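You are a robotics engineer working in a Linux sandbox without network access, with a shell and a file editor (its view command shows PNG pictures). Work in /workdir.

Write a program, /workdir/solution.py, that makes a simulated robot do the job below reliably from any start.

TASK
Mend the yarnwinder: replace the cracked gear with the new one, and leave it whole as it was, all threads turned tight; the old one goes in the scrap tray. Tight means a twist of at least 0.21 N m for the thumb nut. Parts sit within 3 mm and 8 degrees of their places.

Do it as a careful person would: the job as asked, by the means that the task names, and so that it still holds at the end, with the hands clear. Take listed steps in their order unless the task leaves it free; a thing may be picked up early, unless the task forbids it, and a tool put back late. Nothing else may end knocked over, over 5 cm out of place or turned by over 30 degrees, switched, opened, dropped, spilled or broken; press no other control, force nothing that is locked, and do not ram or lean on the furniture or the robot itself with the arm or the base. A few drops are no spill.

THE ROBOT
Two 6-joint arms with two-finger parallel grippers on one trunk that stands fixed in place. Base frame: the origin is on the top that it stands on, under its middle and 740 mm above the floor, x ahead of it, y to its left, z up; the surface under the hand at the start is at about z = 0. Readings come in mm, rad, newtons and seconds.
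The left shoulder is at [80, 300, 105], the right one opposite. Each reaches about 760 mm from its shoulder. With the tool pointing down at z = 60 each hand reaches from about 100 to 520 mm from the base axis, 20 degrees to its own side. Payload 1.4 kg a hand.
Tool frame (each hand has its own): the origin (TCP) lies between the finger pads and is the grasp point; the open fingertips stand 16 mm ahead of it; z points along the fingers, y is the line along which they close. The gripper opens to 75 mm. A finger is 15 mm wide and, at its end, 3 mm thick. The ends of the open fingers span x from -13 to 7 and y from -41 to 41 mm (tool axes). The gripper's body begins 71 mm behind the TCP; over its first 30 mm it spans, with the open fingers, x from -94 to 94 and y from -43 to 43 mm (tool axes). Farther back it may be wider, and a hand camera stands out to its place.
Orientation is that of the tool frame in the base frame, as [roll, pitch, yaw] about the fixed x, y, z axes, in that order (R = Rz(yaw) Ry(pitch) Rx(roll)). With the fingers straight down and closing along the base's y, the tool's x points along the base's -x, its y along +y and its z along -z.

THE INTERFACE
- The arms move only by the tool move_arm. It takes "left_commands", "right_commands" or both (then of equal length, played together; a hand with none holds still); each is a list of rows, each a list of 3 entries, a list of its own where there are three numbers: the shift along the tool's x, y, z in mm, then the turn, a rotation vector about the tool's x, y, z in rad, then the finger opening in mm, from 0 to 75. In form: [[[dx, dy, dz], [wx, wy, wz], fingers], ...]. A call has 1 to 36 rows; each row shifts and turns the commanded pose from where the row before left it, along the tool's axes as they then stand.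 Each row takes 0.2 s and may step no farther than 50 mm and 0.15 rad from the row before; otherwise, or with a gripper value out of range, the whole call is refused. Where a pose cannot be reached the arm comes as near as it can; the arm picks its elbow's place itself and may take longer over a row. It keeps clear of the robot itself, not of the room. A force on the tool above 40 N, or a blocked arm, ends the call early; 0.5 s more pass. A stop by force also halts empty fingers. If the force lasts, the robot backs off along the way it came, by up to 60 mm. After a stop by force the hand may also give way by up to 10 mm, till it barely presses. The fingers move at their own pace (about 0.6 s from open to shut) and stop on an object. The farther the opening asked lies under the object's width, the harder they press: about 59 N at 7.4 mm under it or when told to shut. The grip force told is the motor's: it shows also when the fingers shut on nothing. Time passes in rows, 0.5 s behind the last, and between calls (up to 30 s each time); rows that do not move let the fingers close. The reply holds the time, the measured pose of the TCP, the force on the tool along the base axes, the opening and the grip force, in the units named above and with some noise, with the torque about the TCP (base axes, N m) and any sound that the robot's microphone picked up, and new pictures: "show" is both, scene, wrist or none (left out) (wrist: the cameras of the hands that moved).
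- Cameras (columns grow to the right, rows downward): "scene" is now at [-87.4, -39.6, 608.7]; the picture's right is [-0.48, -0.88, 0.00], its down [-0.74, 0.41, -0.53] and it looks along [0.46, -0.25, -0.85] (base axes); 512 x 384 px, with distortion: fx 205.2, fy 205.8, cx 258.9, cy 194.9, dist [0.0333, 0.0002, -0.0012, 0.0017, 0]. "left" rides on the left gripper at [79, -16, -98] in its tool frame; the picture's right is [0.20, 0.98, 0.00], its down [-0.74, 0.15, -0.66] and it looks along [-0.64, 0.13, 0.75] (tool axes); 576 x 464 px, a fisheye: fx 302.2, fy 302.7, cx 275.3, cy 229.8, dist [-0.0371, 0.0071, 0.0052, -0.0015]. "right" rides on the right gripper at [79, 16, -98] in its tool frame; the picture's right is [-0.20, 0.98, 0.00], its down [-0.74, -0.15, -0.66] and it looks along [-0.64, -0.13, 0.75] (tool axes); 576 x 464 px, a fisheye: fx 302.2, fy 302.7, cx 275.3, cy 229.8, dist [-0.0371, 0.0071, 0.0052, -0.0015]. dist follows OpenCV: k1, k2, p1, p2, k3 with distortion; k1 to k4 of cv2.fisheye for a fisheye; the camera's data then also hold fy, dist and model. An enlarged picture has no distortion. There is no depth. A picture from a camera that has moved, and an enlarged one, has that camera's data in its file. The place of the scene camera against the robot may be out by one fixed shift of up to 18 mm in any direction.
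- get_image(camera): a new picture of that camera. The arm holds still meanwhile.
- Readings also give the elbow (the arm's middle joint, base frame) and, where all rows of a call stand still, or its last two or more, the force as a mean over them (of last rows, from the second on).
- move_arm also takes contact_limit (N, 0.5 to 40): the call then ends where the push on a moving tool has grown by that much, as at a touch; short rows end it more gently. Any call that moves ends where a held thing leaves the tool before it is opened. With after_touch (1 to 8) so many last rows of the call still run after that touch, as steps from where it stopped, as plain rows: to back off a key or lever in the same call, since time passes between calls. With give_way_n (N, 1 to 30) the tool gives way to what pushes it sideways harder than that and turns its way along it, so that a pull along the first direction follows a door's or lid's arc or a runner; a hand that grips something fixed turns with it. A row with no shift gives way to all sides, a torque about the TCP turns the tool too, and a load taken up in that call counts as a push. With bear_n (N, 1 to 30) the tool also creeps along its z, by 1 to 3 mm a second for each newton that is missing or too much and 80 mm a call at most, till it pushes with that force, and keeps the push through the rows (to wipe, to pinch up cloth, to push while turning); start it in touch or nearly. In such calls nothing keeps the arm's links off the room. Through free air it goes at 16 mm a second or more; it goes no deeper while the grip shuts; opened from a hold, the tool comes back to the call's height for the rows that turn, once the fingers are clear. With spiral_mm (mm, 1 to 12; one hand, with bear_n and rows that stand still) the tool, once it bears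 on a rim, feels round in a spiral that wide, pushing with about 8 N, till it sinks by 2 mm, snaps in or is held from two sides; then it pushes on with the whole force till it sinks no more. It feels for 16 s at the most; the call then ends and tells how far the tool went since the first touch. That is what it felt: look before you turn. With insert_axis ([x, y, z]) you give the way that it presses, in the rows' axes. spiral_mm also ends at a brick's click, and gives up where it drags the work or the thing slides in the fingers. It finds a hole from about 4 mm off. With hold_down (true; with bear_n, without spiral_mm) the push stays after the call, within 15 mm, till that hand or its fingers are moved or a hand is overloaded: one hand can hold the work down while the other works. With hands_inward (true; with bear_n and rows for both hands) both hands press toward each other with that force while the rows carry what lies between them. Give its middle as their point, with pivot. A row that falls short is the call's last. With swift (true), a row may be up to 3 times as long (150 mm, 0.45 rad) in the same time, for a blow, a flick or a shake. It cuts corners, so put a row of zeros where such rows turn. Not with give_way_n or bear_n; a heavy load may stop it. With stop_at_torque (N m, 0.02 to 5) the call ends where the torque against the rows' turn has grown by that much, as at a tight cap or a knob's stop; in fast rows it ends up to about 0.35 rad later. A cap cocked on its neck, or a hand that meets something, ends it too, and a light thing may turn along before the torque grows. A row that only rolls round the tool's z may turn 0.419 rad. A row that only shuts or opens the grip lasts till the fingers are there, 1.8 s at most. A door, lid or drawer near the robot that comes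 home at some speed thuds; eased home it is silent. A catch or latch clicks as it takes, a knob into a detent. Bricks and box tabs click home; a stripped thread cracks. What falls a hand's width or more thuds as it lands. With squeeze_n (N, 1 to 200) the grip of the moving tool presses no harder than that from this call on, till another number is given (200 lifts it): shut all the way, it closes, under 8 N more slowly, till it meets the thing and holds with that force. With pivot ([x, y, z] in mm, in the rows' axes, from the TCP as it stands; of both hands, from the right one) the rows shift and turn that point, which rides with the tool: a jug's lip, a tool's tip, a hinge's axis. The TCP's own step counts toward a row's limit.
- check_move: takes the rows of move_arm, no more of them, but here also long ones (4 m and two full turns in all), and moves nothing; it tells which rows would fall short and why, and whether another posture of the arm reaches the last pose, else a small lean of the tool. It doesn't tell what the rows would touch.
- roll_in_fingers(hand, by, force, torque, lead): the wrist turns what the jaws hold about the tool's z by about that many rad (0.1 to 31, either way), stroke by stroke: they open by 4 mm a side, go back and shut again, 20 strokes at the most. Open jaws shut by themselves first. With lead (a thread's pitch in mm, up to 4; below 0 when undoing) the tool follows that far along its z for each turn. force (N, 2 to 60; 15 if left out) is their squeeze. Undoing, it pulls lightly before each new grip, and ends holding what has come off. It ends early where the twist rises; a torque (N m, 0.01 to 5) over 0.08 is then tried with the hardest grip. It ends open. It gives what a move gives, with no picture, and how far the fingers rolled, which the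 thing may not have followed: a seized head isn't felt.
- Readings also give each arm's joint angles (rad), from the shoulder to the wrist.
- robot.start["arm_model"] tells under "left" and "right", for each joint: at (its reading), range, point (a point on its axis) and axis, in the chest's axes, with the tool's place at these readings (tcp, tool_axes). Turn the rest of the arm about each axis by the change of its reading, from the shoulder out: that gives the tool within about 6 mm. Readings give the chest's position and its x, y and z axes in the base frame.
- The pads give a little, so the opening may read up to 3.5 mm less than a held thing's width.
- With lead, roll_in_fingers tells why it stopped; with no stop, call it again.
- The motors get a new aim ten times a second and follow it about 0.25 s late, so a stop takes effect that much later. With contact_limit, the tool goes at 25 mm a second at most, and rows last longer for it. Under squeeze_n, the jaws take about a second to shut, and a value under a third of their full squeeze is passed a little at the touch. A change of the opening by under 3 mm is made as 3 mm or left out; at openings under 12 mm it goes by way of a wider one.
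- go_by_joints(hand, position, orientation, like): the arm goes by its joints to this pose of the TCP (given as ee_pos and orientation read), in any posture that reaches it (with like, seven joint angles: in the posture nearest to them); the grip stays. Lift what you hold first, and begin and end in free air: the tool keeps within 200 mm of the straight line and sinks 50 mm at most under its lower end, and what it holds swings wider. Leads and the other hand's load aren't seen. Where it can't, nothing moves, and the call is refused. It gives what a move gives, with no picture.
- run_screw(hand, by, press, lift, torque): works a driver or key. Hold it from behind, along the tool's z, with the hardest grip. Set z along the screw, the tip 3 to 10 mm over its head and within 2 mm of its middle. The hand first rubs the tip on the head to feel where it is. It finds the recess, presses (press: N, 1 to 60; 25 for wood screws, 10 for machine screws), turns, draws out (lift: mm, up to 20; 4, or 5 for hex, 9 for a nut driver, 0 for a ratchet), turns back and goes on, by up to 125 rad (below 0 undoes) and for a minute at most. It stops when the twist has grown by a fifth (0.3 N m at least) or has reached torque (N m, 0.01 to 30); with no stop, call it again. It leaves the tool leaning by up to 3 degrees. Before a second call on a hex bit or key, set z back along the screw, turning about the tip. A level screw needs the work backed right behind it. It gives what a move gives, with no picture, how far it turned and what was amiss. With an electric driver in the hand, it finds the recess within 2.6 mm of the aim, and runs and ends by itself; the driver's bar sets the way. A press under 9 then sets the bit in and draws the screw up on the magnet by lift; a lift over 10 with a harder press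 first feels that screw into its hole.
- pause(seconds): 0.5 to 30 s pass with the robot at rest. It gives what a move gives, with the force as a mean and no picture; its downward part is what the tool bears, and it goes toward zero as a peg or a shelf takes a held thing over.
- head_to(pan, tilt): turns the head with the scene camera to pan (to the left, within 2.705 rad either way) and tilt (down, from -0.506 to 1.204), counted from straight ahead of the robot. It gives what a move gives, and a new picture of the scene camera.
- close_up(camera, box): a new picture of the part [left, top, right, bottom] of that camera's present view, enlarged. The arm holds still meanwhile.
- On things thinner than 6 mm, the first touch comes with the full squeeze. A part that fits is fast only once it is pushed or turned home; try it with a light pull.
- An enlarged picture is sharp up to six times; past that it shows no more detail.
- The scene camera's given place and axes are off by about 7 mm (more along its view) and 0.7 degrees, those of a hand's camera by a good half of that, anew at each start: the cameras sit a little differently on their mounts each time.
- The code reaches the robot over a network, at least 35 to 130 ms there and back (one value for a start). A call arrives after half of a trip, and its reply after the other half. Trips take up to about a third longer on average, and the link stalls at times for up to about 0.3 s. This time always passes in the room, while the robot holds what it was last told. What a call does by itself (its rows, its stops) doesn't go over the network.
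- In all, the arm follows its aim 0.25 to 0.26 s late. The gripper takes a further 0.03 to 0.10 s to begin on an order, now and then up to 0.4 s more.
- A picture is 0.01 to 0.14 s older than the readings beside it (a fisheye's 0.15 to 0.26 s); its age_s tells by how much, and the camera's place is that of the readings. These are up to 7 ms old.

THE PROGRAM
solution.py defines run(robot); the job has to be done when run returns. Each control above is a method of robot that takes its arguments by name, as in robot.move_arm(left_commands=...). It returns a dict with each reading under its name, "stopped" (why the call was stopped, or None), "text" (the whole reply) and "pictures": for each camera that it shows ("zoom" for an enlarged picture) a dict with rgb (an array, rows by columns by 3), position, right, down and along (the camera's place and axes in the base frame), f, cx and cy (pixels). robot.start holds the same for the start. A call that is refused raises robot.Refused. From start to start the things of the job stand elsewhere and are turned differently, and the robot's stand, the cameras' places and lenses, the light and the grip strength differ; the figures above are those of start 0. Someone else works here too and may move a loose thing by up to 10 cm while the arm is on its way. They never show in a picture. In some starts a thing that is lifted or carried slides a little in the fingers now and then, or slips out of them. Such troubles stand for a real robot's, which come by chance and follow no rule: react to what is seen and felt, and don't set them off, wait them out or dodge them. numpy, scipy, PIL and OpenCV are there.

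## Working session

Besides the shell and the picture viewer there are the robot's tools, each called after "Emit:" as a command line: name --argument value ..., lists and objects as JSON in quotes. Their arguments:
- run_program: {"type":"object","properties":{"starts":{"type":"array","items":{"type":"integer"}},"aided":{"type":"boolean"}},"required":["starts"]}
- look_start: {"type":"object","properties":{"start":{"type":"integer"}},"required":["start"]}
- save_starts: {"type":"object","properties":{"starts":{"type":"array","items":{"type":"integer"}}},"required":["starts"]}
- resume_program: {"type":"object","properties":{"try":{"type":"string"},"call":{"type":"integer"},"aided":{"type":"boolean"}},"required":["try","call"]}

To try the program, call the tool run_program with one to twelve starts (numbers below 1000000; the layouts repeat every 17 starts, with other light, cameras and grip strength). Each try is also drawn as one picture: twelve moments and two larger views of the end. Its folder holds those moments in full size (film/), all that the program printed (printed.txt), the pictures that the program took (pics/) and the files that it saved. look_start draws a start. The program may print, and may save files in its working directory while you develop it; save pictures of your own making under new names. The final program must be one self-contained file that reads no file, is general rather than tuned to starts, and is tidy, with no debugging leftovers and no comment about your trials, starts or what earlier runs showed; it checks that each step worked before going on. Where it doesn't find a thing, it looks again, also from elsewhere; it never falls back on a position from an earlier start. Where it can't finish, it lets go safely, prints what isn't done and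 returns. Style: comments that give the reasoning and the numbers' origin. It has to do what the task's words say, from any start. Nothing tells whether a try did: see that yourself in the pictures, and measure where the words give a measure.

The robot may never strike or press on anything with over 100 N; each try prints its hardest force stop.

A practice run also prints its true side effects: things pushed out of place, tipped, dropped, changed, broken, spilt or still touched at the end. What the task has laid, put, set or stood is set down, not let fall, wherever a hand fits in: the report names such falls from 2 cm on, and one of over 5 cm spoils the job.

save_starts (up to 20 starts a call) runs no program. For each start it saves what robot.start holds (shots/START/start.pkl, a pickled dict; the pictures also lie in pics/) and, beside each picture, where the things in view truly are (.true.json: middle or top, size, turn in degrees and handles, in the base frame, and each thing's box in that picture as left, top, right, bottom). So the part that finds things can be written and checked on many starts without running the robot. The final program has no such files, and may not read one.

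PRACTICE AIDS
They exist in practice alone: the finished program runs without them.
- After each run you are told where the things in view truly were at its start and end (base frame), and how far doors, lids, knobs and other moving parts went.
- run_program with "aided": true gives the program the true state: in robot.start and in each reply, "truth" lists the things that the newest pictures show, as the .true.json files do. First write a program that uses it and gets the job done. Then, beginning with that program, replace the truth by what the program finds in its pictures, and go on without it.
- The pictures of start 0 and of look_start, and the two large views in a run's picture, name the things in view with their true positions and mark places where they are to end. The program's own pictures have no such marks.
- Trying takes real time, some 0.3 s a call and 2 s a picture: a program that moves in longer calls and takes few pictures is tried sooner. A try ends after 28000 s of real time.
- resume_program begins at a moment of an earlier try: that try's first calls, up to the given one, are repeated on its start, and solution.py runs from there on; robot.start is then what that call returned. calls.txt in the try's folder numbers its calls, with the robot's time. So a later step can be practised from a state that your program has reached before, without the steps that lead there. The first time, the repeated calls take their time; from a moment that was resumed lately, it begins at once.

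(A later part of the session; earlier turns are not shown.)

Emit:
run_program --starts '[84,85,86,87,88,89,90,91,93,94,97,98]' --aided true

```text
start 84: the program ran to its end; ended at 1209 s after 683 calls; force stops 0; side effects: none; picture: runs/043_start84/film.png
truly, at the start (base frame, mm): new gear middle [350.0, 274.0, 32.0], turned -175.0 degrees; double gear middle [320.0, 20.0, 38.0], turned -90.0 degrees; bridge bar middle [320.0, 20.0, 62.0], turned -90.0 degrees; crank middle [303.0, 72.0, 91.0], turned -90.0 degrees; yarn cone middle [320.0, -25.0, 112.0], turned -90.0 degrees; thumb nut middle [320.0, 145.0, 74.0], turned -90.0 degrees; thumb nut middle [320.0, -105.0, 74.0], turned -90.0 degrees; axle cap middle [320.0, 72.0, 93.0], turned -90.0 degrees; cracked gear middle [320.0, 72.0, 52.0], turned -90.0 degrees; scrap top [360.0, -350.0, 4.0], turned -90.0 degrees; scrap tray middle [360.0, -350.0, 14.0], turned -90.0 degrees; leaflet middle [571.0, 135.0, 133.0], turned -72.0 degrees
truly, at the end (base frame, mm): new gear middle [320.0, 72.0, 52.0], turned 94.0 degrees; double gear middle [320.0, 20.0, 38.0], turned 3.0 degrees; cone pinion middle [320.0, -25.0, 52.0], turned 151.0 degrees; bridge bar middle [320.0, 21.0, 61.0], turned -90.0 degrees; crank middle [303.0, 72.0, 91.0], turned -88.0 degrees; yarn cone middle [320.0, -25.0, 112.0], turned -91.0 degrees; thumb nut middle [320.0, 145.0, 74.0], turned -66.0 degrees; thumb nut middle [320.0, -105.0, 75.0], turned -116.0 degrees; axle cap middle [320.0, 72.0, 93.0], turned 60.0 degrees; cracked gear middle [372.0, -349.0, 36.0], turned -150.0 degrees; scrap top [360.0, -350.0, 4.0], turned -90.0 degrees; scrap tray middle [360.0, -350.0, 14.0], turned -90.0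 degrees
#194 moved
#194 Setback: something has been moved.
#680 The yarnwinder is mended.

start 85: the program ran to its end; ended at 1205 s after 660 calls; force stops 0; side effects: none; picture: runs/043_start85/film.png
truly, at the start (base frame, mm): new gear middle [169.0, 28.0, 32.0], turned -160.0 degrees; double gear middle [270.0, -130.0, 38.0], turned -90.0 degrees; bridge bar middle [270.0, -130.0, 62.0], turned -90.0 degrees; crank middle [253.0, -78.0, 91.0], turned -90.0 degrees; yarn cone middle [270.0, -175.0, 112.0], turned -90.0 degrees; thumb nut middle [270.0, -5.0, 74.0], turned -90.0 degrees; thumb nut middle [270.0, -255.0, 74.0], turned -90.0 degrees; axle cap middle [270.0, -78.0, 93.0], turned -90.0 degrees; cracked gear middle [270.0, -78.0, 52.0], turned -90.0 degrees; scrap top [310.0, -500.0, 4.0], turned -90.0 degrees; scrap tray middle [310.0, -500.0, 14.0], turned -90.0 degrees; leaflet middle [471.0, -117.0, 133.0], turned -99.0 degrees
truly, at the end (base frame, mm): new gear middle [270.0, -78.0, 52.0], turned 150.0 degrees; double gear middle [270.0, -130.0, 38.0], turned -56.0 degrees; cone pinion middle [270.0, -176.0, 52.0], turned -154.0 degrees; bridge bar middle [270.0, -130.0, 61.0], turned -90.0 degrees; crank middle [253.0, -79.0, 91.0], turned -89.0 degrees; yarn cone middle [270.0, -176.0, 112.0], turned -92.0 degrees; thumb nut middle [270.0, -5.0, 74.0], turned -102.0 degrees; thumb nut middle [270.0, -255.0, 75.0], turned -77.0 degrees; axle cap middle [270.0, -78.0, 93.0], turned -91.0 degrees; cracked gear middle [316.0, -505.0, 36.0], turned 179.0 degrees; scrap top [310.0, -500.0, 4.0], turned -90.0 degrees; scrap tray middle [310.0, -500.0, 14.0], turned -90.0 degrees
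#114 Setback: the crank cannot be brought to its place as it is held.
#658 The yarnwinder is mended.

start 86: the program ran to its end; ended at 1148 s after 674 calls; force stops 0; side effects: none; picture: runs/043_start86/film.png
truly, at the start (base frame, mm): new gear middle [86.0, 111.0, 32.0], turned 82.0 degrees; double gear middle [270.0, -130.0, 38.0], turned -90.0 degrees; bridge bar middle [270.0, -130.0, 62.0], turned -90.0 degrees; crank middle [253.0, -78.0, 91.0], turned -90.0 degrees; yarn cone middle [270.0, -175.0, 112.0], turned -90.0 degrees; thumb nut middle [270.0, -5.0, 74.0], turned -90.0 degrees; thumb nut middle [270.0, -255.0, 74.0], turned -90.0 degrees; axle cap middle [270.0, -78.0, 93.0], turned -90.0 degrees; cracked gear middle [270.0, -78.0, 52.0], turned -90.0 degrees; scrap top [310.0, -500.0, 4.0], turned -90.0 degrees; scrap tray middle [310.0, -500.0, 14.0], turned -90.0 degrees; leaflet middle [474.0, -44.0, 133.0], turned -89.0 degrees
truly, at the end (base frame, mm): new gear middle [270.0, -78.0, 52.0], turned 86.0 degrees; double gear middle [270.0, -130.0, 38.0], turned -179.0 degrees; cone pinion middle [270.0, -175.0, 52.0], turned -27.0 degrees; bridge bar middle [270.0, -129.0, 61.0], turned -90.0 degrees; crank middle [253.0, -77.0, 91.0], turned -92.0 degrees; yarn cone middle [269.0, -175.0, 112.0], turned -88.0 degrees; thumb nut middle [270.0, -5.0, 74.0], turned -61.0 degrees; thumb nut middle [270.0, -255.0, 75.0], turned -77.0 degrees; axle cap middle [270.0, -78.0, 93.0], turned -121.0 degrees; cracked gear middle [314.0, -504.0, 36.0], turned 180.0 degrees; scrap top [310.0, -500.0, 4.0], turned -90.0 degrees; scrap tray middle [310.0, -500.0, 14.0], turned -90.0 degrees
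#671 The yarnwinder is mended.

start 87: the program ran to its end; ended at 1281 s after 711 calls; force stops 0; side effects: none; picture: runs/043_start87/film.png
truly, at the start (base frame, mm): new gear middle [224.0, 122.0, 32.0], turned -76.0 degrees; double gear middle [320.0, -80.0, 38.0], turned -90.0 degrees; bridge bar middle [320.0, -80.0, 62.0], turned -90.0 degrees; crank middle [303.0, -28.0, 91.0], turned -90.0 degrees; yarn cone middle [320.0, -125.0, 112.0], turned -90.0 degrees; thumb nut middle [320.0, 45.0, 74.0], turned -90.0 degrees; thumb nut middle [320.0, -205.0, 74.0], turned -90.0 degrees; axle cap middle [320.0, -28.0, 93.0], turned -90.0 degrees; cracked gear middle [320.0, -28.0, 52.0], turned -90.0 degrees; scrap top [360.0, -450.0, 4.0], turned -90.0 degrees; scrap tray middle [360.0, -450.0, 14.0], turned -90.0 degrees; leaflet middle [561.0, -11.0, 133.0], turned -80.0 degrees
truly, at the end (base frame, mm): new gear middle [320.0, -28.0, 52.0], turned -95.0 degrees; double gear middle [320.0, -80.0, 38.0], turned -108.0 degrees; cone pinion middle [320.0, -126.0, 52.0], turned -62.0 degrees; bridge bar middle [320.0, -80.0, 61.0], turned -90.0 degrees; crank middle [303.0, -27.0, 91.0], turned -92.0 degrees; yarn cone middle [320.0, -126.0, 112.0], turned -67.0 degrees; thumb nut middle [320.0, 45.0, 74.0], turned -44.0 degrees; thumb nut middle [320.0, -205.0, 75.0], turned -78.0 degrees; axle cap middle [320.0, -28.0, 93.0], turned -1.0 degrees; cracked gear middle [363.0, -451.0, 36.0], turned -150.0 degrees; scrap top [360.0, -450.0, 4.0], turned -90.0 degrees; scrap tray middle [360.0, -450.0, 14.0], turned -90.0 degrees
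#708 The yarnwinder is mended.

start 88: the program ran to its end; ended at 1229 s after 654 calls; force stops 0; side effects: none; picture: runs/043_start88/film.png
truly, at the start (base frame, mm): new gear middle [360.0, 94.0, 32.0], turned -80.0 degrees; double gear middle [320.0, -179.0, 38.0], turned -95.0 degrees; bridge bar middle [320.0, -180.0, 62.0], turned -90.0 degrees; crank middle [303.0, -128.0, 91.0], turned -90.0 degrees; yarn cone middle [328.0, -224.0, 118.0], turned -74.0 degrees; thumb nut middle [320.0, -55.0, 74.0], turned -90.0 degrees; thumb nut middle [320.0, -305.0, 74.0], turned -90.0 degrees; axle cap middle [320.0, -128.0, 93.0], turned -90.0 degrees; cracked gear middle [320.0, -128.0, 52.0], turned -90.0 degrees; scrap top [360.0, -550.0, 4.0], turned -90.0 degrees; scrap tray middle [360.0, -550.0, 14.0], turned -90.0 degrees; leaflet middle [599.0, -55.0, 133.0], turned -99.0 degrees
truly, at the end (base frame, mm): new gear middle [320.0, -128.0, 52.0], turned -89.0 degrees; double gear middle [320.0, -179.0, 38.0], turned -86.0 degrees; cone pinion middle [320.0, -225.0, 52.0], turned -105.0 degrees; bridge bar middle [320.0, -180.0, 61.0], turned -90.0 degrees; crank middle [303.0, -128.0, 91.0], turned -90.0 degrees; yarn cone middle [320.0, -225.0, 112.0], turned -107.0 degrees; thumb nut middle [320.0, -55.0, 74.0], turned -84.0 degrees; thumb nut middle [320.0, -305.0, 75.0], turned -86.0 degrees; axle cap middle [320.0, -128.0, 93.0], turned -113.0 degrees; cracked gear middle [376.0, -559.0, 36.0], turned -150.0 degrees; scrap top [360.0, -550.0, 4.0], turned -90.0 degrees; scrap tray middle [360.0, -550.0, 14.0], turned -90.0 degrees
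#135 Setback: the left nut slipped out of the fingers.
#651 The yarnwinder is mended.

start 89: the program ran to its end; ended at 1214 s after 672 calls; force stops 0; side effects: none; picture: runs/043_start89/film.png
truly, at the start (base frame, mm): new gear middle [317.0, 194.0, 32.0], turned -115.0 degrees; double gear middle [320.0, -30.0, 38.0], turned -90.0 degrees; bridge bar middle [320.0, -30.0, 62.0], turned -90.0 degrees; crank middle [303.0, 22.0, 91.0], turned -90.0 degrees; yarn cone middle [320.0, -75.0, 112.0], turned -90.0 degrees; thumb nut middle [320.0, 95.0, 74.0], turned -90.0 degrees; thumb nut middle [320.0, -155.0, 74.0], turned -90.0 degrees; axle cap middle [320.0, 22.0, 93.0], turned -90.0 degrees; cracked gear middle [320.0, 22.0, 52.0], turned -90.0 degrees; scrap top [360.0, -400.0, 4.0], turned -90.0 degrees; scrap tray middle [360.0, -400.0, 14.0], turned -90.0 degrees; leaflet middle [535.0, -52.0, 133.0], turned -81.0 degrees
truly, at the end (base frame, mm): new gear middle [320.0, 22.0, 52.0], turned -153.0 degrees; double gear middle [320.0, -30.0, 38.0], turned -77.0 degrees; cone pinion middle [320.0, -75.0, 52.0], turned -121.0 degrees; bridge bar middle [320.0, -29.0, 61.0], turned -90.0 degrees; crank middle [303.0, 23.0, 91.0], turned -93.0 degrees; yarn cone middle [320.0, -75.0, 112.0], turned 59.0 degrees; thumb nut middle [320.0, 95.0, 74.0], turned -87.0 degrees; thumb nut middle [320.0, -155.0, 74.0], turned -44.0 degrees; axle cap middle [320.0, 22.0, 93.0], turned -120.0 degrees; cracked gear middle [367.0, -402.0, 36.0], turned -149.0 degrees; scrap top [360.0, -400.0, 4.0], turned -90.0 degrees; scrap tray middle [360.0, -400.0, 14.0], turned -90.0 degrees
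#143 moved
#143 Setback: something has been moved.
#670 The yarnwinder is mended.

start 90: the program ran to its end; ended at 1233 s after 720 calls; force stops 0; side effects: none; picture: runs/043_start90/film.png
truly, at the start (base frame, mm): new gear middle [411.0, 258.0, 32.0], turned 11.0 degrees; double gear middle [320.0, 20.0, 38.0], turned -90.0 degrees; bridge bar middle [320.0, 20.0, 62.0], turned -90.0 degrees; crank middle [303.0, 72.0, 91.0], turned -90.0 degrees; yarn cone middle [320.0, -25.0, 112.0], turned -90.0 degrees; thumb nut middle [320.0, 145.0, 74.0], turned -90.0 degrees; thumb nut middle [320.0, -105.0, 74.0], turned -90.0 degrees; axle cap middle [320.0, 72.0, 93.0], turned -90.0 degrees; cracked gear middle [320.0, 72.0, 52.0], turned -90.0 degrees; scrap top [360.0, -350.0, 4.0], turned -90.0 degrees; scrap tray middle [360.0, -350.0, 14.0], turned -90.0 degrees; leaflet middle [570.0, -36.0, 133.0], turned -100.0 degrees
truly, at the end (base frame, mm): new gear middle [320.0, 72.0, 52.0], turned -29.0 degrees; double gear middle [320.0, 20.0, 38.0], turned -23.0 degrees; cone pinion middle [320.0, -25.0, 52.0], turned -153.0 degrees; bridge bar middle [320.0, 20.0, 62.0], turned -90.0 degrees; crank middle [304.0, 71.0, 91.0], turned -90.0 degrees; yarn cone middle [320.0, -25.0, 112.0], turned -91.0 degrees; thumb nut middle [320.0, 145.0, 75.0], turned -55.0 degrees; thumb nut middle [320.0, -105.0, 75.0], turned 14.0 degrees; axle cap middle [320.0, 72.0, 93.0], turned 8.0 degrees; cracked gear middle [361.0, -351.0, 36.0], turned 148.0 degrees; scrap top [360.0, -350.0, 4.0], turned -90.0 degrees; scrap tray middle [360.0, -350.0, 14.0], turned -90.0 degrees
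#262 Setback: the scrap tray is not where it was.
#718 The yarnwinder is mended.

start 91: the program ran to its end; ended at 1101 s after 631 calls; force stops 0; side effects: none; picture: runs/043_start91/film.png
truly, at the start (base frame, mm): new gear middle [214.0, 111.0, 32.0], turned 25.0 degrees; double gear middle [320.0, -180.0, 38.0], turned -90.0 degrees; bridge bar middle [320.0, -180.0, 62.0], turned -90.0 degrees; crank middle [303.0, -128.0, 91.0], turned -90.0 degrees; yarn cone middle [320.0, -225.0, 112.0], turned -91.0 degrees; thumb nut middle [320.0, -55.0, 74.0], turned -90.0 degrees; thumb nut middle [320.0, -305.0, 74.0], turned -90.0 degrees; axle cap middle [320.0, -128.0, 93.0], turned -90.0 degrees; cracked gear middle [320.0, -128.0, 52.0], turned -90.0 degrees; scrap top [360.0, -550.0, 4.0], turned -90.0 degrees; leaflet middle [509.0, -99.0, 133.0], turned -80.0 degrees; scrap tray middle [360.0, -550.0, 14.0], turned -90.0 degrees
truly, at the end (base frame, mm): new gear middle [320.0, -128.0, 52.0], turned -32.0 degrees; double gear middle [320.0, -180.0, 38.0], turned -43.0 degrees; cone pinion middle [320.0, -225.0, 52.0], turned 175.0 degrees; bridge bar middle [319.0, -181.0, 61.0], turned -90.0 degrees; crank middle [303.0, -127.0, 91.0], turned -92.0 degrees; yarn cone middle [320.0, -225.0, 112.0], turned -123.0 degrees; thumb nut middle [320.0, -55.0, 74.0], turned -82.0 degrees; thumb nut middle [320.0, -305.0, 75.0], turned -82.0 degrees; axle cap middle [320.0, -128.0, 93.0], turned -61.0 degrees; cracked gear middle [365.0, -552.0, 36.0], turned -150.0 degrees; scrap top [360.0, -550.0, 4.0], turned -90.0 degrees; scrap tray middle [360.0, -550.0, 14.0], turned -90.0 degrees
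#629 The yarnwinder is mended.

start 93: the program ran to its end; ended at 1133 s after 659 calls; force stops 0; side effects: none; picture: runs/043_start93/film.png
truly, at the start (base frame, mm): new gear middle [325.0, 143.0, 32.0], turned -140.0 degrees; double gear middle [320.0, -130.0, 38.0], turned -90.0 degrees; bridge bar middle [320.0, -130.0, 62.0], turned -90.0 degrees; crank middle [303.0, -78.0, 91.0], turned -90.0 degrees; yarn cone middle [320.0, -175.0, 112.0], turned -90.0 degrees; thumb nut middle [320.0, -5.0, 74.0], turned -90.0 degrees; thumb nut middle [320.0, -255.0, 74.0], turned -90.0 degrees; axle cap middle [320.0, -78.0, 93.0], turned -90.0 degrees; cracked gear middle [320.0, -78.0, 52.0], turned -90.0 degrees; scrap top [360.0, -500.0, 4.0], turned -90.0 degrees; scrap tray middle [360.0, -500.0, 14.0], turned -90.0 degrees; leaflet middle [604.0, -22.0, 133.0], turned -99.0 degrees
truly, at the end (base frame, mm): new gear middle [320.0, -78.0, 52.0], turned -152.0 degrees; double gear middle [320.0, -130.0, 38.0], turned -117.0 degrees; bridge bar middle [319.0, -131.0, 61.0], turned -90.0 degrees; crank middle [303.0, -79.0, 91.0], turned -91.0 degrees; yarn cone middle [320.0, -176.0, 112.0], turned -92.0 degrees; thumb nut middle [320.0, -5.0, 74.0], turned -168.0 degrees; thumb nut middle [320.0, -255.0, 75.0], turned -55.0 degrees; axle cap middle [320.0, -78.0, 93.0], turned -149.0 degrees; cracked gear middle [366.0, -502.0, 36.0], turned -152.0 degrees; scrap top [360.0, -500.0, 4.0], turned -90.0 degrees; scrap tray middle [360.0, -500.0, 14.0], turned -90.0 degrees
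#656 The yarnwinder is mended.

start 94: the program ran to its end; ended at 1189 s after 691 calls; force stops 0; side effects: none; picture: runs/043_start94/film.png
truly, at the start (base frame, mm): new gear middle [193.0, 217.0, 32.0], turned 48.0 degrees; double gear middle [320.0, -80.0, 38.0], turned -90.0 degrees; bridge bar middle [320.0, -80.0, 62.0], turned -90.0 degrees; crank middle [303.0, -28.0, 91.0], turned -90.0 degrees; yarn cone middle [320.0, -125.0, 112.0], turned -90.0 degrees; thumb nut middle [320.0, 45.0, 74.0], turned -90.0 degrees; thumb nut middle [320.0, -205.0, 74.0], turned -90.0 degrees; axle cap middle [320.0, -28.0, 93.0], turned -90.0 degrees; cracked gear middle [320.0, -28.0, 52.0], turned -90.0 degrees; scrap top [360.0, -450.0, 4.0], turned -90.0 degrees; scrap tray middle [360.0, -450.0, 14.0], turned -90.0 degrees; leaflet middle [587.0, -1.0, 133.0], turned -94.0 degrees
truly, at the end (base frame, mm): new gear middle [320.0, -28.0, 52.0], turned -91.0 degrees; double gear middle [320.0, -80.0, 38.0], turned -55.0 degrees; cone pinion middle [320.0, -125.0, 52.0], turned -156.0 degrees; bridge bar middle [321.0, -81.0, 61.0], turned -90.0 degrees; crank middle [303.0, -27.0, 91.0], turned -90.0 degrees; yarn cone middle [320.0, -125.0, 112.0], turned -92.0 degrees; thumb nut middle [320.0, 45.0, 74.0], turned -84.0 degrees; thumb nut middle [320.0, -205.0, 75.0], turned -88.0 degrees; axle cap middle [320.0, -28.0, 93.0], turned -120.0 degrees; cracked gear middle [361.0, -454.0, 36.0], turned -180.0 degrees; scrap top [360.0, -450.0, 4.0], turned -90.0 degrees; scrap tray middle [360.0, -450.0, 14.0], turned -90.0 degrees
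#689 The yarnwinder is mended.

start 97: the program ran to its end; ended at 1181 s after 684 calls; force stops 0; side effects: none; picture: runs/043_start97/film.png
truly, at the start (base frame, mm): new gear middle [282.0, -3.0, 32.0], turned 10.0 degrees; double gear middle [320.0, -230.0, 38.0], turned -90.0 degrees; bridge bar middle [320.0, -230.0, 62.0], turned -90.0 degrees; crank middle [303.0, -178.0, 91.0], turned -90.0 degrees; yarn cone middle [320.0, -275.0, 112.0], turned -90.0 degrees; thumb nut middle [320.0, -105.0, 74.0], turned -90.0 degrees; thumb nut middle [320.0, -355.0, 74.0], turned -90.0 degrees; axle cap middle [320.0, -178.0, 93.0], turned -90.0 degrees; cracked gear middle [320.0, -178.0, 52.0], turned -90.0 degrees; scrap top [360.0, -600.0, 4.0], turned -90.0 degrees; leaflet middle [565.0, -285.0, 133.0], turned -91.0 degrees; scrap tray middle [360.0, -600.0, 14.0], turned -90.0 degrees
truly, at the end (base frame, mm): new gear middle [320.0, -178.0, 52.0], turned -27.0 degrees; double gear middle [320.0, -230.0, 38.0], turned -28.0 degrees; cone pinion middle [320.0, -275.0, 52.0], turned 145.0 degrees; bridge bar middle [320.0, -230.0, 61.0], turned -90.0 degrees; crank middle [303.0, -178.0, 91.0], turned -89.0 degrees; yarn cone middle [319.0, -275.0, 112.0], turned -94.0 degrees; thumb nut middle [320.0, -105.0, 74.0], turned -86.0 degrees; thumb nut middle [320.0, -355.0, 75.0], turned -76.0 degrees; axle cap middle [320.0, -178.0, 93.0], turned -60.0 degrees; cracked gear middle [360.0, -601.0, 36.0], turned -153.0 degrees; scrap top [360.0, -600.0, 4.0], turned -90.0 degrees; scrap tray middle [360.0, -600.0, 14.0], turned -90.0 degrees; leaflet middle [565.0, -285.0, 133.0], turned -91.0 degrees
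#292 Setback: the new gear is not where it was.
#681 The yarnwinder is mended.

start 98: the program ran to its end; ended at 1229 s after 780 calls; force stops 0; side effects: none; picture: runs/043_start98/film.png
truly, at the start (base frame, mm): new gear middle [126.0, 46.0, 32.0], turned -71.0 degrees; double gear middle [270.0, -130.0, 38.0], turned -90.0 degrees; bridge bar middle [270.0, -130.0, 62.0], turned -90.0 degrees; crank middle [253.0, -78.0, 91.0], turned -90.0 degrees; yarn cone middle [270.0, -175.0, 112.0], turned -90.0 degrees; thumb nut middle [270.0, -5.0, 74.0], turned -90.0 degrees; thumb nut middle [270.0, -255.0, 74.0], turned -90.0 degrees; axle cap middle [270.0, -78.0, 93.0], turned -90.0 degrees; cracked gear middle [270.0, -78.0, 52.0], turned -90.0 degrees; scrap top [310.0, -500.0, 4.0], turned -90.0 degrees; leaflet middle [456.0, -144.0, 133.0], turned -98.0 degrees; scrap tray middle [310.0, -500.0, 14.0], turned -90.0 degrees
truly, at the end (base frame, mm): new gear middle [270.0, -78.0, 52.0], turned -95.0 degrees; double gear middle [270.0, -130.0, 38.0], turned -178.0 degrees; bridge bar middle [270.0, -129.0, 61.0], turned -90.0 degrees; crank middle [253.0, -77.0, 91.0], turned -92.0 degrees; yarn cone middle [270.0, -175.0, 112.0], turned -154.0 degrees; thumb nut middle [270.0, -5.0, 74.0], turned -57.0 degrees; thumb nut middle [270.0, -255.0, 75.0], turned -87.0 degrees; axle cap middle [270.0, -78.0, 93.0], turned -121.0 degrees; cracked gear middle [312.0, -504.0, 36.0], turned -179.0 degrees; scrap top [310.0, -500.0, 4.0], turned -90.0 degrees; scrap tray middle [310.0, -500.0, 14.0], turned -90.0 degrees; leaflet middle [456.0, -144.0, 133.0], turned -98.0 degrees
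#710 Setback: the yarn cone is not where it was.
#777 The yarnwinder is mended.
```

```bash
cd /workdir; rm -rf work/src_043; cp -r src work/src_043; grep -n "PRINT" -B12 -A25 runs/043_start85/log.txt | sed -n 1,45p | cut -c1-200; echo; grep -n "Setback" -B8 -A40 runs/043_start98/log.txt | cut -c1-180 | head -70
```

```text
109-      fit59 BASE+BAR q0.93 len465 [-3.1 -0.   0.5 -0.1  0.   0.3]
110-      fit60 CRANK q0.80 len69 [ 0.   0.1 -0.1  0.1  0.1 -0.1]
111-      #105 crank at [278.5 -64.2  69.9] est-true [0.5 0.2 0.2] yaw -0.1/0 tilt 0.1/1
112-      fit61 BASE+BAR q0.93 len508 [ 0.4  0.4  0.1  0.  -0.2 -0. ]
113-      fit62 CRANK q0.86 len151 [ 0.   0.1  0.  -0.   0.1  0.3]
114-      #108 crank at [278.5 -64.1  69.9] est-true [0.5 0.2 0.2] yaw 0.1/0 tilt 0.1/1
115-   reach_for  #110 t129 r [279.4 -63.5  87. ] yaw 30 lean 0 r-c [-0.4  0.1  0.2  0.3  0.1 -0.2] F [ 0. -0.  1.] Mz 0.06 w 46.0
116-   close_on   #111 t132 r [279.2 -63.3  85.8] yaw 30 lean 0 r-c [-0.6  0.3 -1.  -0.1  0.1 -0. ] F [-1. -1.  1.] Mz 0.06 w 29.3
117-      fit63 BASE+BAR q0.91 len544 [ 0.6 -1.  -0.3 -0.1  0.1 -0.3]
118-      fit64 CRANK q0.87 len149 [-0.6 -0.2 -0.8  0.4 -3.2 -0.2]
119-      #114 crank at [280.9 -61.9 105.6] est-true [ 1.6  0.8 -0.2] yaw 0.3/1 tilt 3.5/4
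120-   lift       #114 t134 r [280.7 -61.8 120.7] yaw 30 lean 0 r-c [ 1.4  0.9 -1.4 -0.1 -0.2 -0.4] F [-2. -2. -2.] Mz 0.06 w 29.3
121:PRINT Setback: the crank cannot be brought to its place as it is held.
122-   TROUBLE    #114 t134 r [280.7 -61.8 120.7] yaw 30 lean 0 r-c [ 1.4  0.9 -1.4 -0.1 -0.2 -0.4] F [-2. -2. -2.] Mz 0.06 w 29.3
123-== checkpoint t114 call 114 t 134.3
124-      fit65 BASE+BAR q0.94 len587 [-0.3  0.5  0.2  0.1 -0.   0.1]
125-      fit66 CRANK q0.86 len147 [-0.1 -0.  -0.   0.2 -0.  -0.1]
126-      #117 crank at [281.3 -61.8 112.8] est-true [ 1.  -0.  -1.1] yaw 0.2/0 tilt 3.7/4
127-   lift       #117 t137 r [281.  -61.6 127.9] yaw 30 lean 0 r-c [ 1.5  1.5 -1.   0.2 -0.4 -0.5] F [-2. -2. -2.] Mz 0.01 w 29.3
128-   travel     #118 t142 r [311.7  72.3  54.7] yaw 6 lean 2 r-c [ 1.2  0.  -0.2 -0.2 -0.4 -0.4] F [-6. -6. -2.] Mz -0.04 w 29.3
129-      fit67 CAP q0.61 len30 [ -5.1 -18.2   0.    0.   -0.   -0. ]
130-      fit68 CAP q0.77 len38 [21.5 -2.3  0.4 -0.3 -0.  -0.4]
131-      fit69 CAP q0.61 len52 [  8.  -10.1   0.1  -0.1   0.1  -2.2]
132-      fit70 BASE+BAR q0.94 len221 [-0.9 -0.6 -2.5 -0.4  0.6 -0.3]
133-      fit71 BASE+BAR q0.92 len221 [-0.1 -0.3 -0.4 -0.  -0.  -0.1]
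134-      fit72 CRANK q0.89 len77 [ 0.2 -0.1  0.1 -0.2 -0.  -0. ]
135-      #124 crank at [312.2  72.7  42.3] est-true [ 0.4 -0.4  0. ] yaw -23.2/-23 tilt 1.7/2
136-   touch      #126 t148 r [309.5  71.7  17.2] yaw 6 lean 3 r-c [0. 0. 0. 0. 0. 0.] F [-6. -6. -2.] Mz -0.05 w 29.3
137-         above seat -68.0 est-true [ 0.4  0.3 -0.8] yaw -23.0/-23 tilt 0.1/1
138-      fit73 BASE+BAR q0.89 len219 [-0.5  0.4  0.  -0.1  0.   0.2]
139-      fit74 CRANK q0.87 len73 [ 0.8  0.2 -0.6  0.2  0.3  2.2]
140-      #129 crank at [309.4  71.2  -0.6] est-true [ 0.1  0.4 -1.3] yaw -20.8/-21 tilt 0.3/0
141-      fit75 CAP q0.56 len29 [29.8  3.3  0.5 -0.2 -0.1  0.2]
142-      fit76 CAP q0.48 len40 [ -8.6 -19.2  -0.1  -0.2  -0.   -5.8]
143-== checkpoint 03 call 134 t 154.9
144-===== 4 take_off left nut
145-      fit77 CAP q0.86 len43 [28.2  2.1  0.5 -0.  -0.  -1. ]
146-      fit78 CAP q0.62 len29 [ -0.5 -15.9   0.1   0.1  -0.   -0.2]
--
631-   bear       #650 t1190 r [ 277.2 -162.9  109.7] yaw 39 lean 10 r-c [0. 0. 0. 0. 0. 0.] F [2. 2. 6.] Mz -0.06 w 37.2
632-         above seat -0.4 est-true [ 1.3  0.2 -0.3] yaw 1.1/-2 tilt 0.5/1
633-      fit269 BASE+BAR q0.96 len452 [-0.3  0.3  0.4 -0.1 -0.1  0.1]
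634-      fit270 CONE q0.96 len263 [ 0.5 -0.3 -0.2  0.3  0.4  0. ]
635-      #654 yarn cone at [ 278.7 -162.    69.8] est-true [ 0.7  0.1 -0. ] yaw 1.1/-2 tilt 0.4/0
636-== checkpoint 16 call 654 t 1193.7

693-===== 16 put_on yarn cone
694-   travel     #707 t1139 r [ 258.5 -346.9  106.6] yaw -11 lean 9 r-c [-0.5 -0.1 -0.8 -0.1  0.3 -0.1] F [1. 1. 2.] Mz -0.02 w 74.6
695-      fit328 BASE+BAR q0.87 len208 [-0.3  0.  -0.5 -0.  -0.  -0.1]
696-      fit329 CONE q0.06 len7 [ 8.4 -8.5  0.1  0.   0.   0. ]
697-      #708 yarn cone NOT at [ 261.4 -346.9    0. ] est-true [63.8 33.7 -0.9] yaw -89.7/-91 tilt 0.0/0
698-      fit330 BASE+BAR q0.89 len252 [-0.1  0.  -0.2  0.  -0.  -0.1]
699-      fit331 CONE q0.06 len15 [12.4 -5.7  0.4  0.   0.   0. ]
700-      #710 yarn cone NOT at [ 261.4 -346.9    0. ] est-true [63.8 33.7 -0.9] yaw -89.7/-91 tilt 0.0/0
701:PRINT Setback: the yarn cone is not where it was.
702-   TROUBLE    #710 t1139 r [ 258.8 -346.9  107.2] yaw -10 lean 9 r-c [-0.5 -0.1 -0.8 -0.1  0.3 -0.1] F [1. 1. 2.] Mz -0.02 w 74.6
703-   LOST yarn cone at [ 261. -347.    0.]
704-== checkpoint t710 call 710 t 1139.2
705-   travel     #713 t1145 r [ 198.9 -319.4  161.8] yaw -12 lean 10 r-c [ 0.8  0.  -0.5  0.1 -0.1  0.4] F [ 1. -2.  1.] Mz 0.01 w 74.6
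706-      fit332 BASE+BAR q0.90 len330 [-1.3  1.4 -0.3 -0.  -0.4  0.1]
707-      fit333 CONE q0.31 len79 [  0.1 -13.4   1.3   7.2   5.9   6.2]
708-      fit334 CONE q0.38 len95 [ 1.3  4.7 -0.8 -6.6  0.5 -3.3]
709-      fit335 CONE q1.00 len262 [ -4.9 -16.3   0.8   0.5   0.5  -4. ]
710-      #717 spot yarn cone by right: True [ 197.4 -380.4    0.8] est-true [ 0.6 -0.8 -0.1] yaw 26.3/-91 tilt 0.7/0
711-   travel     #718 t1150 r [ 183.6 -364.9  139.5] yaw -31 lean 0 r-c [ 0.  -0.6  0.5 -0.  -0.1 -0.2] F [0. 1. 1.] Mz -0.06 w 74.6
712-      fit336 BASE+BAR q0.83 len208 [-0.9 -0.2 -0.5  0.1 -0.3  0.2]
713-      fit337 CONE q0.99 len250 [-0.5 -0.1 -0.3 -0.1  0.   6.7]
714-      #720 yarn cone at [ 196.9 -380.8    0.5] est-true [ 0.2 -1.1 -0.3] yaw 33.0/-91 tilt 0.7/0
715-   travel     #721 t1153 r [ 176.9 -374.7  137.5] yaw 3 lean 0 r-c [ 0.4 -0.  -0.2 -0.1  0.  -0.2] F [ 2. -2.  2.] Mz -0.03 w 74.6
716-      fit338 BASE+BAR q0.83 len266 [-0.9  0.9 -0.2 -0.1 -0.2  0.4]
717-      fit339 CONE q1.00 len252 [ 0.4  0.3  0.5 -0.1  0.1  1.6]
718-      #723 yarn cone at [ 197.1 -380.3    1.1] est-true [ 0.4 -0.4  0.2] yaw 34.6/-91 tilt 0.7/0
719-   travel     #724 t1157 r [ 194.8 -357.7  138.5] yaw -63 lean 0 r-c [-0.3  0.2  0.   0.  -0.   0.5] F [ 3. -1.  2.] Mz 0.07 w 74.6
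720-      fit340 BASE+BAR q0.95 len124 [-0.   1.4  0.9 -0.3 -0.   0. ]
721-      fit341 CONE q1.00 len252 [-0.   0.3 -1.2  0.2 -0.4  1.4]
722-      #726 yarn cone at [ 196.9 -380.    -0.2] est-true [ 0.1 -0.5 -1. ] yaw 35.9/-91 tilt 0.6/0
723-   CONFIRM True yarn cone [ 196.9 -380.     0. ] est-true [-0.3 -0.2 -0.9] yaw 35.9/-91 tilt 0.0/0
724-   FOUND yarn cone [ 196.9 -380.     0. ] est-true [-0.3 -0.2 -0.9] yaw 35.9/-91 tilt 0.0/0
725-   travel     #728 t1162 r [ 192.  -381.1  109. ] yaw 25 lean 9 r-c [-1.4 -0.1  0.2  0.   0.3 -0.3] F [ 2. -0.  2.] Mz -0.06 w 74.6
726-      fit342 BASE+BAR q0.84 len270 [ 0.6 -0.9 -0.9  0.  -0.1 -0.5]
727-      fit343 CONE q1.00 len132 [-0.7 -0.1  1.3  0.3  0.7  0. ]
728-      #729 yarn cone at [ 196.4 -380.5    1.3] est-true [-0.2 -0.6  0.4] yaw 35.9/-91 tilt 0.8/0
729-      fit344 BASE+BAR q0.89 len265 [-0.3  1.2 -0.6  0.   0.2  0.3]
730-      fit345 CONE q1.00 len266 [ 0.1 -0.3 -0.1  0.1  0.   0. ]
731-      #732 yarn cone at [ 196.7 -380.7    1.2] est-true [ 0.1 -0.9  0.3] yaw 35.9/-91 tilt 0.8/0
732-   reach_for  #733 t1167 r [ 195.5 -381.2   41.7] yaw 26 lean 9 r-c [-0.1  0.1 -0.3  0.1  0.   0.1] F [-1.  0.  2.] Mz 0.05 w 52.8
733-   close_on   #734 t1169 r [ 195.8 -381.4   41.4] yaw 26 lean 9 r-c [ 0.2 -0.1 -0.6  0.2  0.1  0.1] F [-2.  0.  0.] Mz 0.05 w 37.0
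734-      fit346 BASE+BAR q0.88 len354 [-0.5 -0.3  1.  -0.1  0.  -0.1]
735-      fit347 CONE q0.98 len230 [-0.5 -0.3  0.1 -0.4 -0.3 -0.9]
736-      #737 yarn cone at [ 198.7 -379.3   42.7] est-true [ 0.7 -0.6 -0.2] yaw 36.8/-91 tilt 0.4/0
737-   lift       #737 t1172 r [ 197.  -380.1   82.9] yaw 25 lean 10 r-c [ 1.1  1.1 -0.3  0.  -0.2 -0.1] F [-1.  1. -3.] Mz -0.03 w 37.0
738-   travel     #738 t1177 r [ 271.4 -171.7  132.5] yaw 49 lean 10 r-c [ 0.2 -0.6 -0.7  0.   0.1  0. ] F [-2. -1. -1.] Mz 0.06 w 37.0
739-      fit348 BASE+BAR q0.93 len367 [ 0.5  0.5 -0.2  0.1  0.1  0.1]
740-      fit349 CONE q0.96 len227 [ 0.2  0.1 -0.2 -0.2  0.1 -0.5]
741-      #740 yarn cone at [ 272.3 -171.1   92.5] est-true [ 1.1 -0.4 -1.4] yaw 60.5/-68 tilt 0.3/0
```

View /workdir/runs/043_start88/film.png

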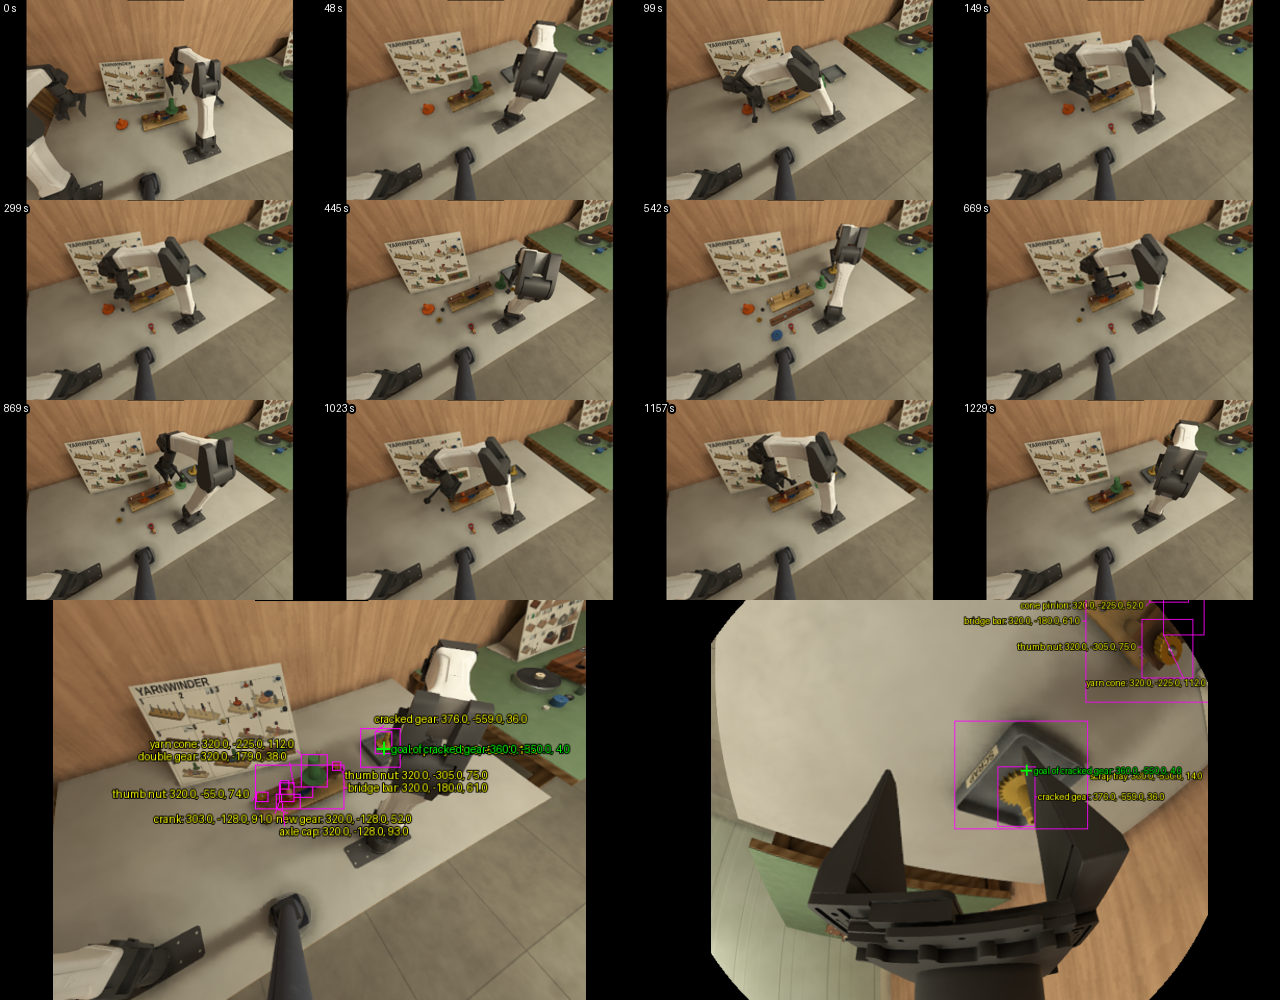

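```bash
cd /workdir && grep -n "===== 1 " -A32 runs/043_start88/log.txt | cut -c1-190; grep -n "Setback" -B10 -A22 runs/043_start88/log.txt | cut -c1-190 | head -60
```

```text
42:===== 1 take_off yarn cone
43-   travel     #43 t56 r [ 321.2 -235.   179.7] yaw -1 lean 10 r-c [-0.4 -1.3  0.5 -0.1  0.1 -0.4] F [-3. -1. -3.] Mz -0.04 w 74.9
44-      fit24 BASE+BAR q0.93 len385 [ 0.2 -0.3  1.2  0.1  0.2  0. ]
45-      fit25 CONE q0.23 len30 [ 0.3  0.6  0.1 -0.3  0.  -0. ]
46-      #44 yarn cone NOT at [ 323.8 -231.8   70. ] est-true [-8.  -1.4 -5.8] yaw 0.0/16 tilt 0.0/12
47-      fit26 BASE+BAR q0.92 len493 [-0.5  0.5  0.5 -0.   0.   0. ]
48-      fit27 CONE q0.11 len26 [ 0.   0.5  0.  -0.1  0.   0. ]
49-      #47 yarn cone NOT at [ 323.8 -231.8   70. ] est-true [-8.  -1.4 -5.8] yaw 0.0/16 tilt 0.0/12
50-   reach_for  #49 t62 r [ 322.3 -231.8  110.4] yaw 0 lean 10 r-c [ 0.4 -0.4 -0.7 -0.3  0.   0.2] F [4. 0. 1.] Mz -0.03 w 52.8
51-   close_on   #50 t64 r [ 322.7 -231.4  110.2] yaw -0 lean 10 r-c [ 0.8 -0.  -0.9 -0.  -0.1  0.2] F [3. 1. 1.] Mz -0.06 w 38.1
52-      fit28 BASE+BAR q0.91 len517 [ 0.3  0.2  0.3  0.1  0.1 -0. ]
53-      fit29 CONE q0.91 len198 [-6.9  0.1 -4.1  0.6 10.1 -1. ]
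54-      #53 yarn cone at [ 326.2 -231.8  100.2] est-true [ 0.5 -0.7 -1.3] yaw 0.9/15 tilt 9.8/10
55-   lift       #53 t67 r [ 324.2 -231.5  134.6] yaw -0 lean 10 r-c [ 2.4  0.1 -1.2  0.1 -0.4  0.2] F [ 0.  0. -3.] Mz -0.04 w 38.1
56-   travel     #54 t72 r [ 315.2 -414.5   73.3] yaw -31 lean 20 r-c [ 0.9  0.7 -0.2  0.2  0.1 -0. ] F [0. 1. 2.] Mz -0.04 w 38.1
57-      fit30 BASE+BAR q0.84 len88 [ 0.3 -0.5 -0.4  0.1 -0.1 -0.1]
58-      fit31 BASE+BAR q0.84 len88 [ 0.  -0.  -0.1  0.  -0.  -0. ]
59-      fit32 CONE q0.90 len96 [-0.2 -0.3 -0.6  0.2  1.   0.2]
60-      #57 yarn cone at [ 321.  -417.9   40.6] est-true [ 0.8 -0.9  0.7] yaw -30.2/-16 tilt 1.4/1
61-   touch      #59 t77 r [ 313.5 -414.4   35.3] yaw -30 lean 21 r-c [0. 0. 0. 0. 0. 0.] F [ 2. -0.  5.] Mz -0.04 w 38.1
62-         above seat -67.6 est-true [ 0.3 -0.2  1.6] yaw -29.6/-16 tilt 0.2/1
63-      fit33 BASE+BAR q0.81 len81 [ 0.7 -0.4  0.4 -0.  -0.2  0.1]
64-      fit34 CONE q0.94 len135 [ 0.1 -0.8  0.9 -0.4  0.3 -0. ]
65-      #62 yarn cone at [ 320.1 -419.2    0.9] est-true [ 0.4 -0.7  0. ] yaw -29.6/-16 tilt 0.5/0
66-== checkpoint 01 call 62 t 80.5
67-===== 2 take_off axle cap
68-   travel     #64 t86 r [ 316.4 -135.3  124.9] yaw 20 lean 20 r-c [-1.5  0.2  0.2  0.   0.2  0.1] F [-3. -3. -2.] Mz 0.03 w 74.9
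69-      fit35 BASE+BAR q0.88 len405 [ 0.3  0.3  0.   0.1 -0.4 -0.1]
70-      fit36 CAP q0.87 len51 [ 0.3 -0.3  0.2  0.   0.  -0. ]
71-      #65 axle cap at [ 324.5 -134.7   85.2] est-true [ 0.3 -0.3 -0.5] yaw -0.0/0 tilt 0.0/0
72-      fit37 BASE+BAR q0.84 len401 [ 0.2 -1.6 -0.1  0.2 -0.1 -0.2]
73-      fit38 CAP q0.97 len109 [ 0.1  0.1  0.2 -0.   0.  -0. ]
74-      #68 axle cap at [ 324.7 -134.6   85.4] est-true [ 0.5 -0.2 -0.3] yaw 0.0/0 tilt 0.0/0
128-   stroke     #117 t181 r [328.8 -65.1  89.8] yaw 146 lean 12 r-c [ 0.5 -1.2  0.2  0.3 -0.3 -1.2] F [-3. -1.  3.] Mz -0.11 w 29.0
129-   stroke     #119 t190 r [328.6 -64.9  90.3] yaw 146 lean 12 r-c [ 0.3 -1.  -0.1  0.2 -0.2 -1.3] F [-2.  0.  2.] Mz -0.13 w 29.0
130-   stroke     #121 t199 r [328.  -64.1  91.3] yaw 146 lean 12 r-c [-0.3 -0.1  0.2  0.4  0.  -1.2] F [1. 0. 5.] Mz -0.08 w 28.7
131-   stroke     #123 t207 r [327.9 -64.1  90.8] yaw 146 lean 12 r-c [-0.5 -0.1 -1.   0.3 -0.3 -1. ] F [-3. -2.  2.] Mz -0.03 w 28.7
132-   stroke     #125 t216 r [328.  -64.3  92.7] yaw 146 lean 12 r-c [-0.4 -0.3  0.2  0.4 -0.5 -1.1] F [2. 3. 5.] Mz -0.07 w 28.3
133-   stroke     #127 t224 r [328.8 -64.8  93.3] yaw 146 lean 12 r-c [ 0.5 -0.8  0.   0.3 -0.4 -1.2] F [-1. -2.  5.] Mz -0.09 w 28.3
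134-   stroke     #129 t234 r [328.  -64.   93.3] yaw 146 lean 12 r-c [-0.4 -0.  -0.7  0.3 -0.4 -1.2] F [-1. -2.  1.] Mz -0.08 w 28.0
135-   stroke     #131 t242 r [328.9 -65.1  94.5] yaw 146 lean 11 r-c [ 0.5 -1.1 -0.1  0.2 -0.9 -1.1] F [-3. -4.  1.] Mz -0.1 w 28.3
136-   stroke     #133 t251 r [328.7 -64.6  95.3] yaw 146 lean 11 r-c [ 0.3 -0.6  0.4  0.  -0.9 -1. ] F [-3. -3.  3.] Mz -0.05 w 28.3
137-      [135 move_arm] stopped in row 8 (right hand): the held thing left the tool; the commanded pose is now the measured one
138:PRINT Setback: the left nut slipped out of the fingers.
139-   TROUBLE    #135 t255 r [328.4 -64.  117.5] yaw 147 lean 12 r-c [0. 0. 0. 0. 0. 0.] F [-1. -1. -2.] Mz 0.0 w 22.0
140-   LOST left nut at [324. -61.  96.]
141-== checkpoint t135 call 135 t 255.1
142-   travel     #138 t264 r [264.5 -96.1 200. ] yaw 43 lean 10 r-c [-0.2  0.4 -0.6  0.   0.2  0.3] F [-0. -1. -3.] Mz 0.04 w 74.9
143-      fit61 BASE+BAR q0.86 len620 [-0.9 -0.4  0.5  0.2 -0.3  0.1]
144-      fit62 NUT q0.78 len131 [ 0.9  0.4  6.5 -0.5 -0.8  9.9]
145-      #140 left nut at [325.4 -61.   73.3] est-true [ 0.8  0.5 -1.2] yaw 10.4/123 tilt 0.9/0
146-   FOUND left nut [325.4 -61.   73.3] est-true [ 0.8  0.5 -1.2] yaw 10.4/123 tilt 0.9/0
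147-   strokes right -63 147
148-   travel     #142 t270 r [330.9 -65.5 114.7] yaw 146 lean 11 r-c [ 1.  -0.6  0.5 -0.1 -0.2 -0.3] F [-4. -3. -2.] Mz -0.09 w 40.9
149-      fit63 BASE+BAR q0.83 len219 [ 0.4 -0.5  0.7 -0.   0.4  0. ]
150-      fit64 BASE+BAR q0.92 len280 [ 0.1  0.4 -0.2 -0.1  0.  -0.1]
151-      fit65 BASE+BAR q0.91 len352 [-0.6  0.8 -0.3 -0.   0.2 -0.1]
152-      fit66 BASE+BAR q0.91 len333 [ 0.6 -0.2  0.1  0.  -0.1  0. ]
153-   straddle   #150 t286 r [321.6 -57.7  94.6] yaw -63 lean 12 r-c [-0.4 -0.1  0.2 -0.1  0.  -0.1] F [-0. -1.  1.] Mz 0.04 w 40.9
154-   stroke     #151 t290 r [324.3 -62.6  94.7] yaw 142 lean 13 r-c [-3.9  1.2 -0.1  1.   1.3 -4.9] F [-6. -2. -0.] Mz -0.76 w 28.0
155-   stroke     #153 t299 r [324.1 -62.3  95.5] yaw 142 lean 13 r-c [-4.1  1.5  0.3  1.   1.4 -4.8] F [-5. -2.  0.] Mz -0.76 w 28.0
156-      fit67 BASE+BAR q0.86 len277 [-0.1 -0.5  1.3 -0.1  0.   0.2]
157-      fit68 NUT q0.93 len120 [-0.9  0.5 -0.3  2.2  0.3  9. ]
158-      #157 left nut at [328.1 -60.7  95.6] est-true [-0.6  0.7  0.1] yaw -5.3/129 tilt 1.2/1
159-   lift       #157 t303 r [328.3 -61.2 116.2] yaw 146 lean 13 r-c [-0.3  2.2 -3.2  0.7  0.4 -0.7] F [-1. -0. -3.] Mz -0.02 w 28.3
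160-   travel     #158 t309 r [259.1  46.4  61.8] yaw 62 lean 14 r-c [-0.2 -0.4  0.5  0.1  0.2  0.1] F [-1. -4. -0.] Mz 0.06 w 28.3
```

```bash
cd /workdir && for d in runs/043_*; do echo $d $(grep -E "^   twist" $d/log.txt | awk '{for(i=1;i<=NF;i++) if($i=="Mz") printf "%s ", $(i+1)}') snaps $(grep -c snap $d/log.txt) $(grep -ciE "crack[s ]|thud" $d/log.txt); done | cut -c1-260; grep -hiE "sound|hear" runs/043_*/log.txt | sed 's/.*\] //' | cut -c1-120 | sed 's/[0-9.]\+/N/g' | sort | uniq -c | sort -rn | head
```

```text
runs/043_start84 0.3 0.49 0.59 0.35 0.41 0.49 0.49 0.59 snaps 1 0
runs/043_start85 0.38 0.55 0.42 0.47 0.51 0.5 0.58 snaps 1 0
runs/043_start86 0.06 0.07 0.07 0.09 0.07 0.09 0.05 0.06 0.08 0.05 0.09 0.07 0.09 0.31 0.47 0.52 0.42 0.48 0.54 snaps 1 0
runs/043_start87 0.38 0.48 0.53 0.57 0.35 0.41 0.47 0.38 0.36 0.29 0.14 0.19 0.31 0.37 0.46 0.56 snaps 1 0
runs/043_start88 0.29 0.41 0.48 0.48 0.58 0.39 0.45 0.5 0.55 snaps 1 0
runs/043_start89 0.28 0.52 0.56 0.38 0.49 0.57 snaps 1 0
runs/043_start90 0.37 0.41 0.49 0.46 0.5 0.56 0.3 0.43 0.46 0.52 0.54 snaps 1 0
runs/043_start91 0.25 0.49 0.52 0.58 0.34 0.47 0.48 0.54 snaps 1 0
runs/043_start93 0.31 0.4 0.49 0.5 0.44 0.42 0.34 0.33 0.08 0.17 0.17 0.23 0.3 0.41 0.49 0.35 0.37 0.42 0.44 0.47 0.5 0.55 snaps 1 0
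runs/043_start94 0.34 0.51 0.56 0.36 0.46 0.54 snaps 1 0
runs/043_start97 0.34 0.51 0.54 0.37 0.42 0.46 0.54 snaps 1 0
runs/043_start98 0.29 0.52 0.55 0.3 0.48 0.5 0.63 snaps 1 0
     12 heard: snap
     12 heard: pop
```

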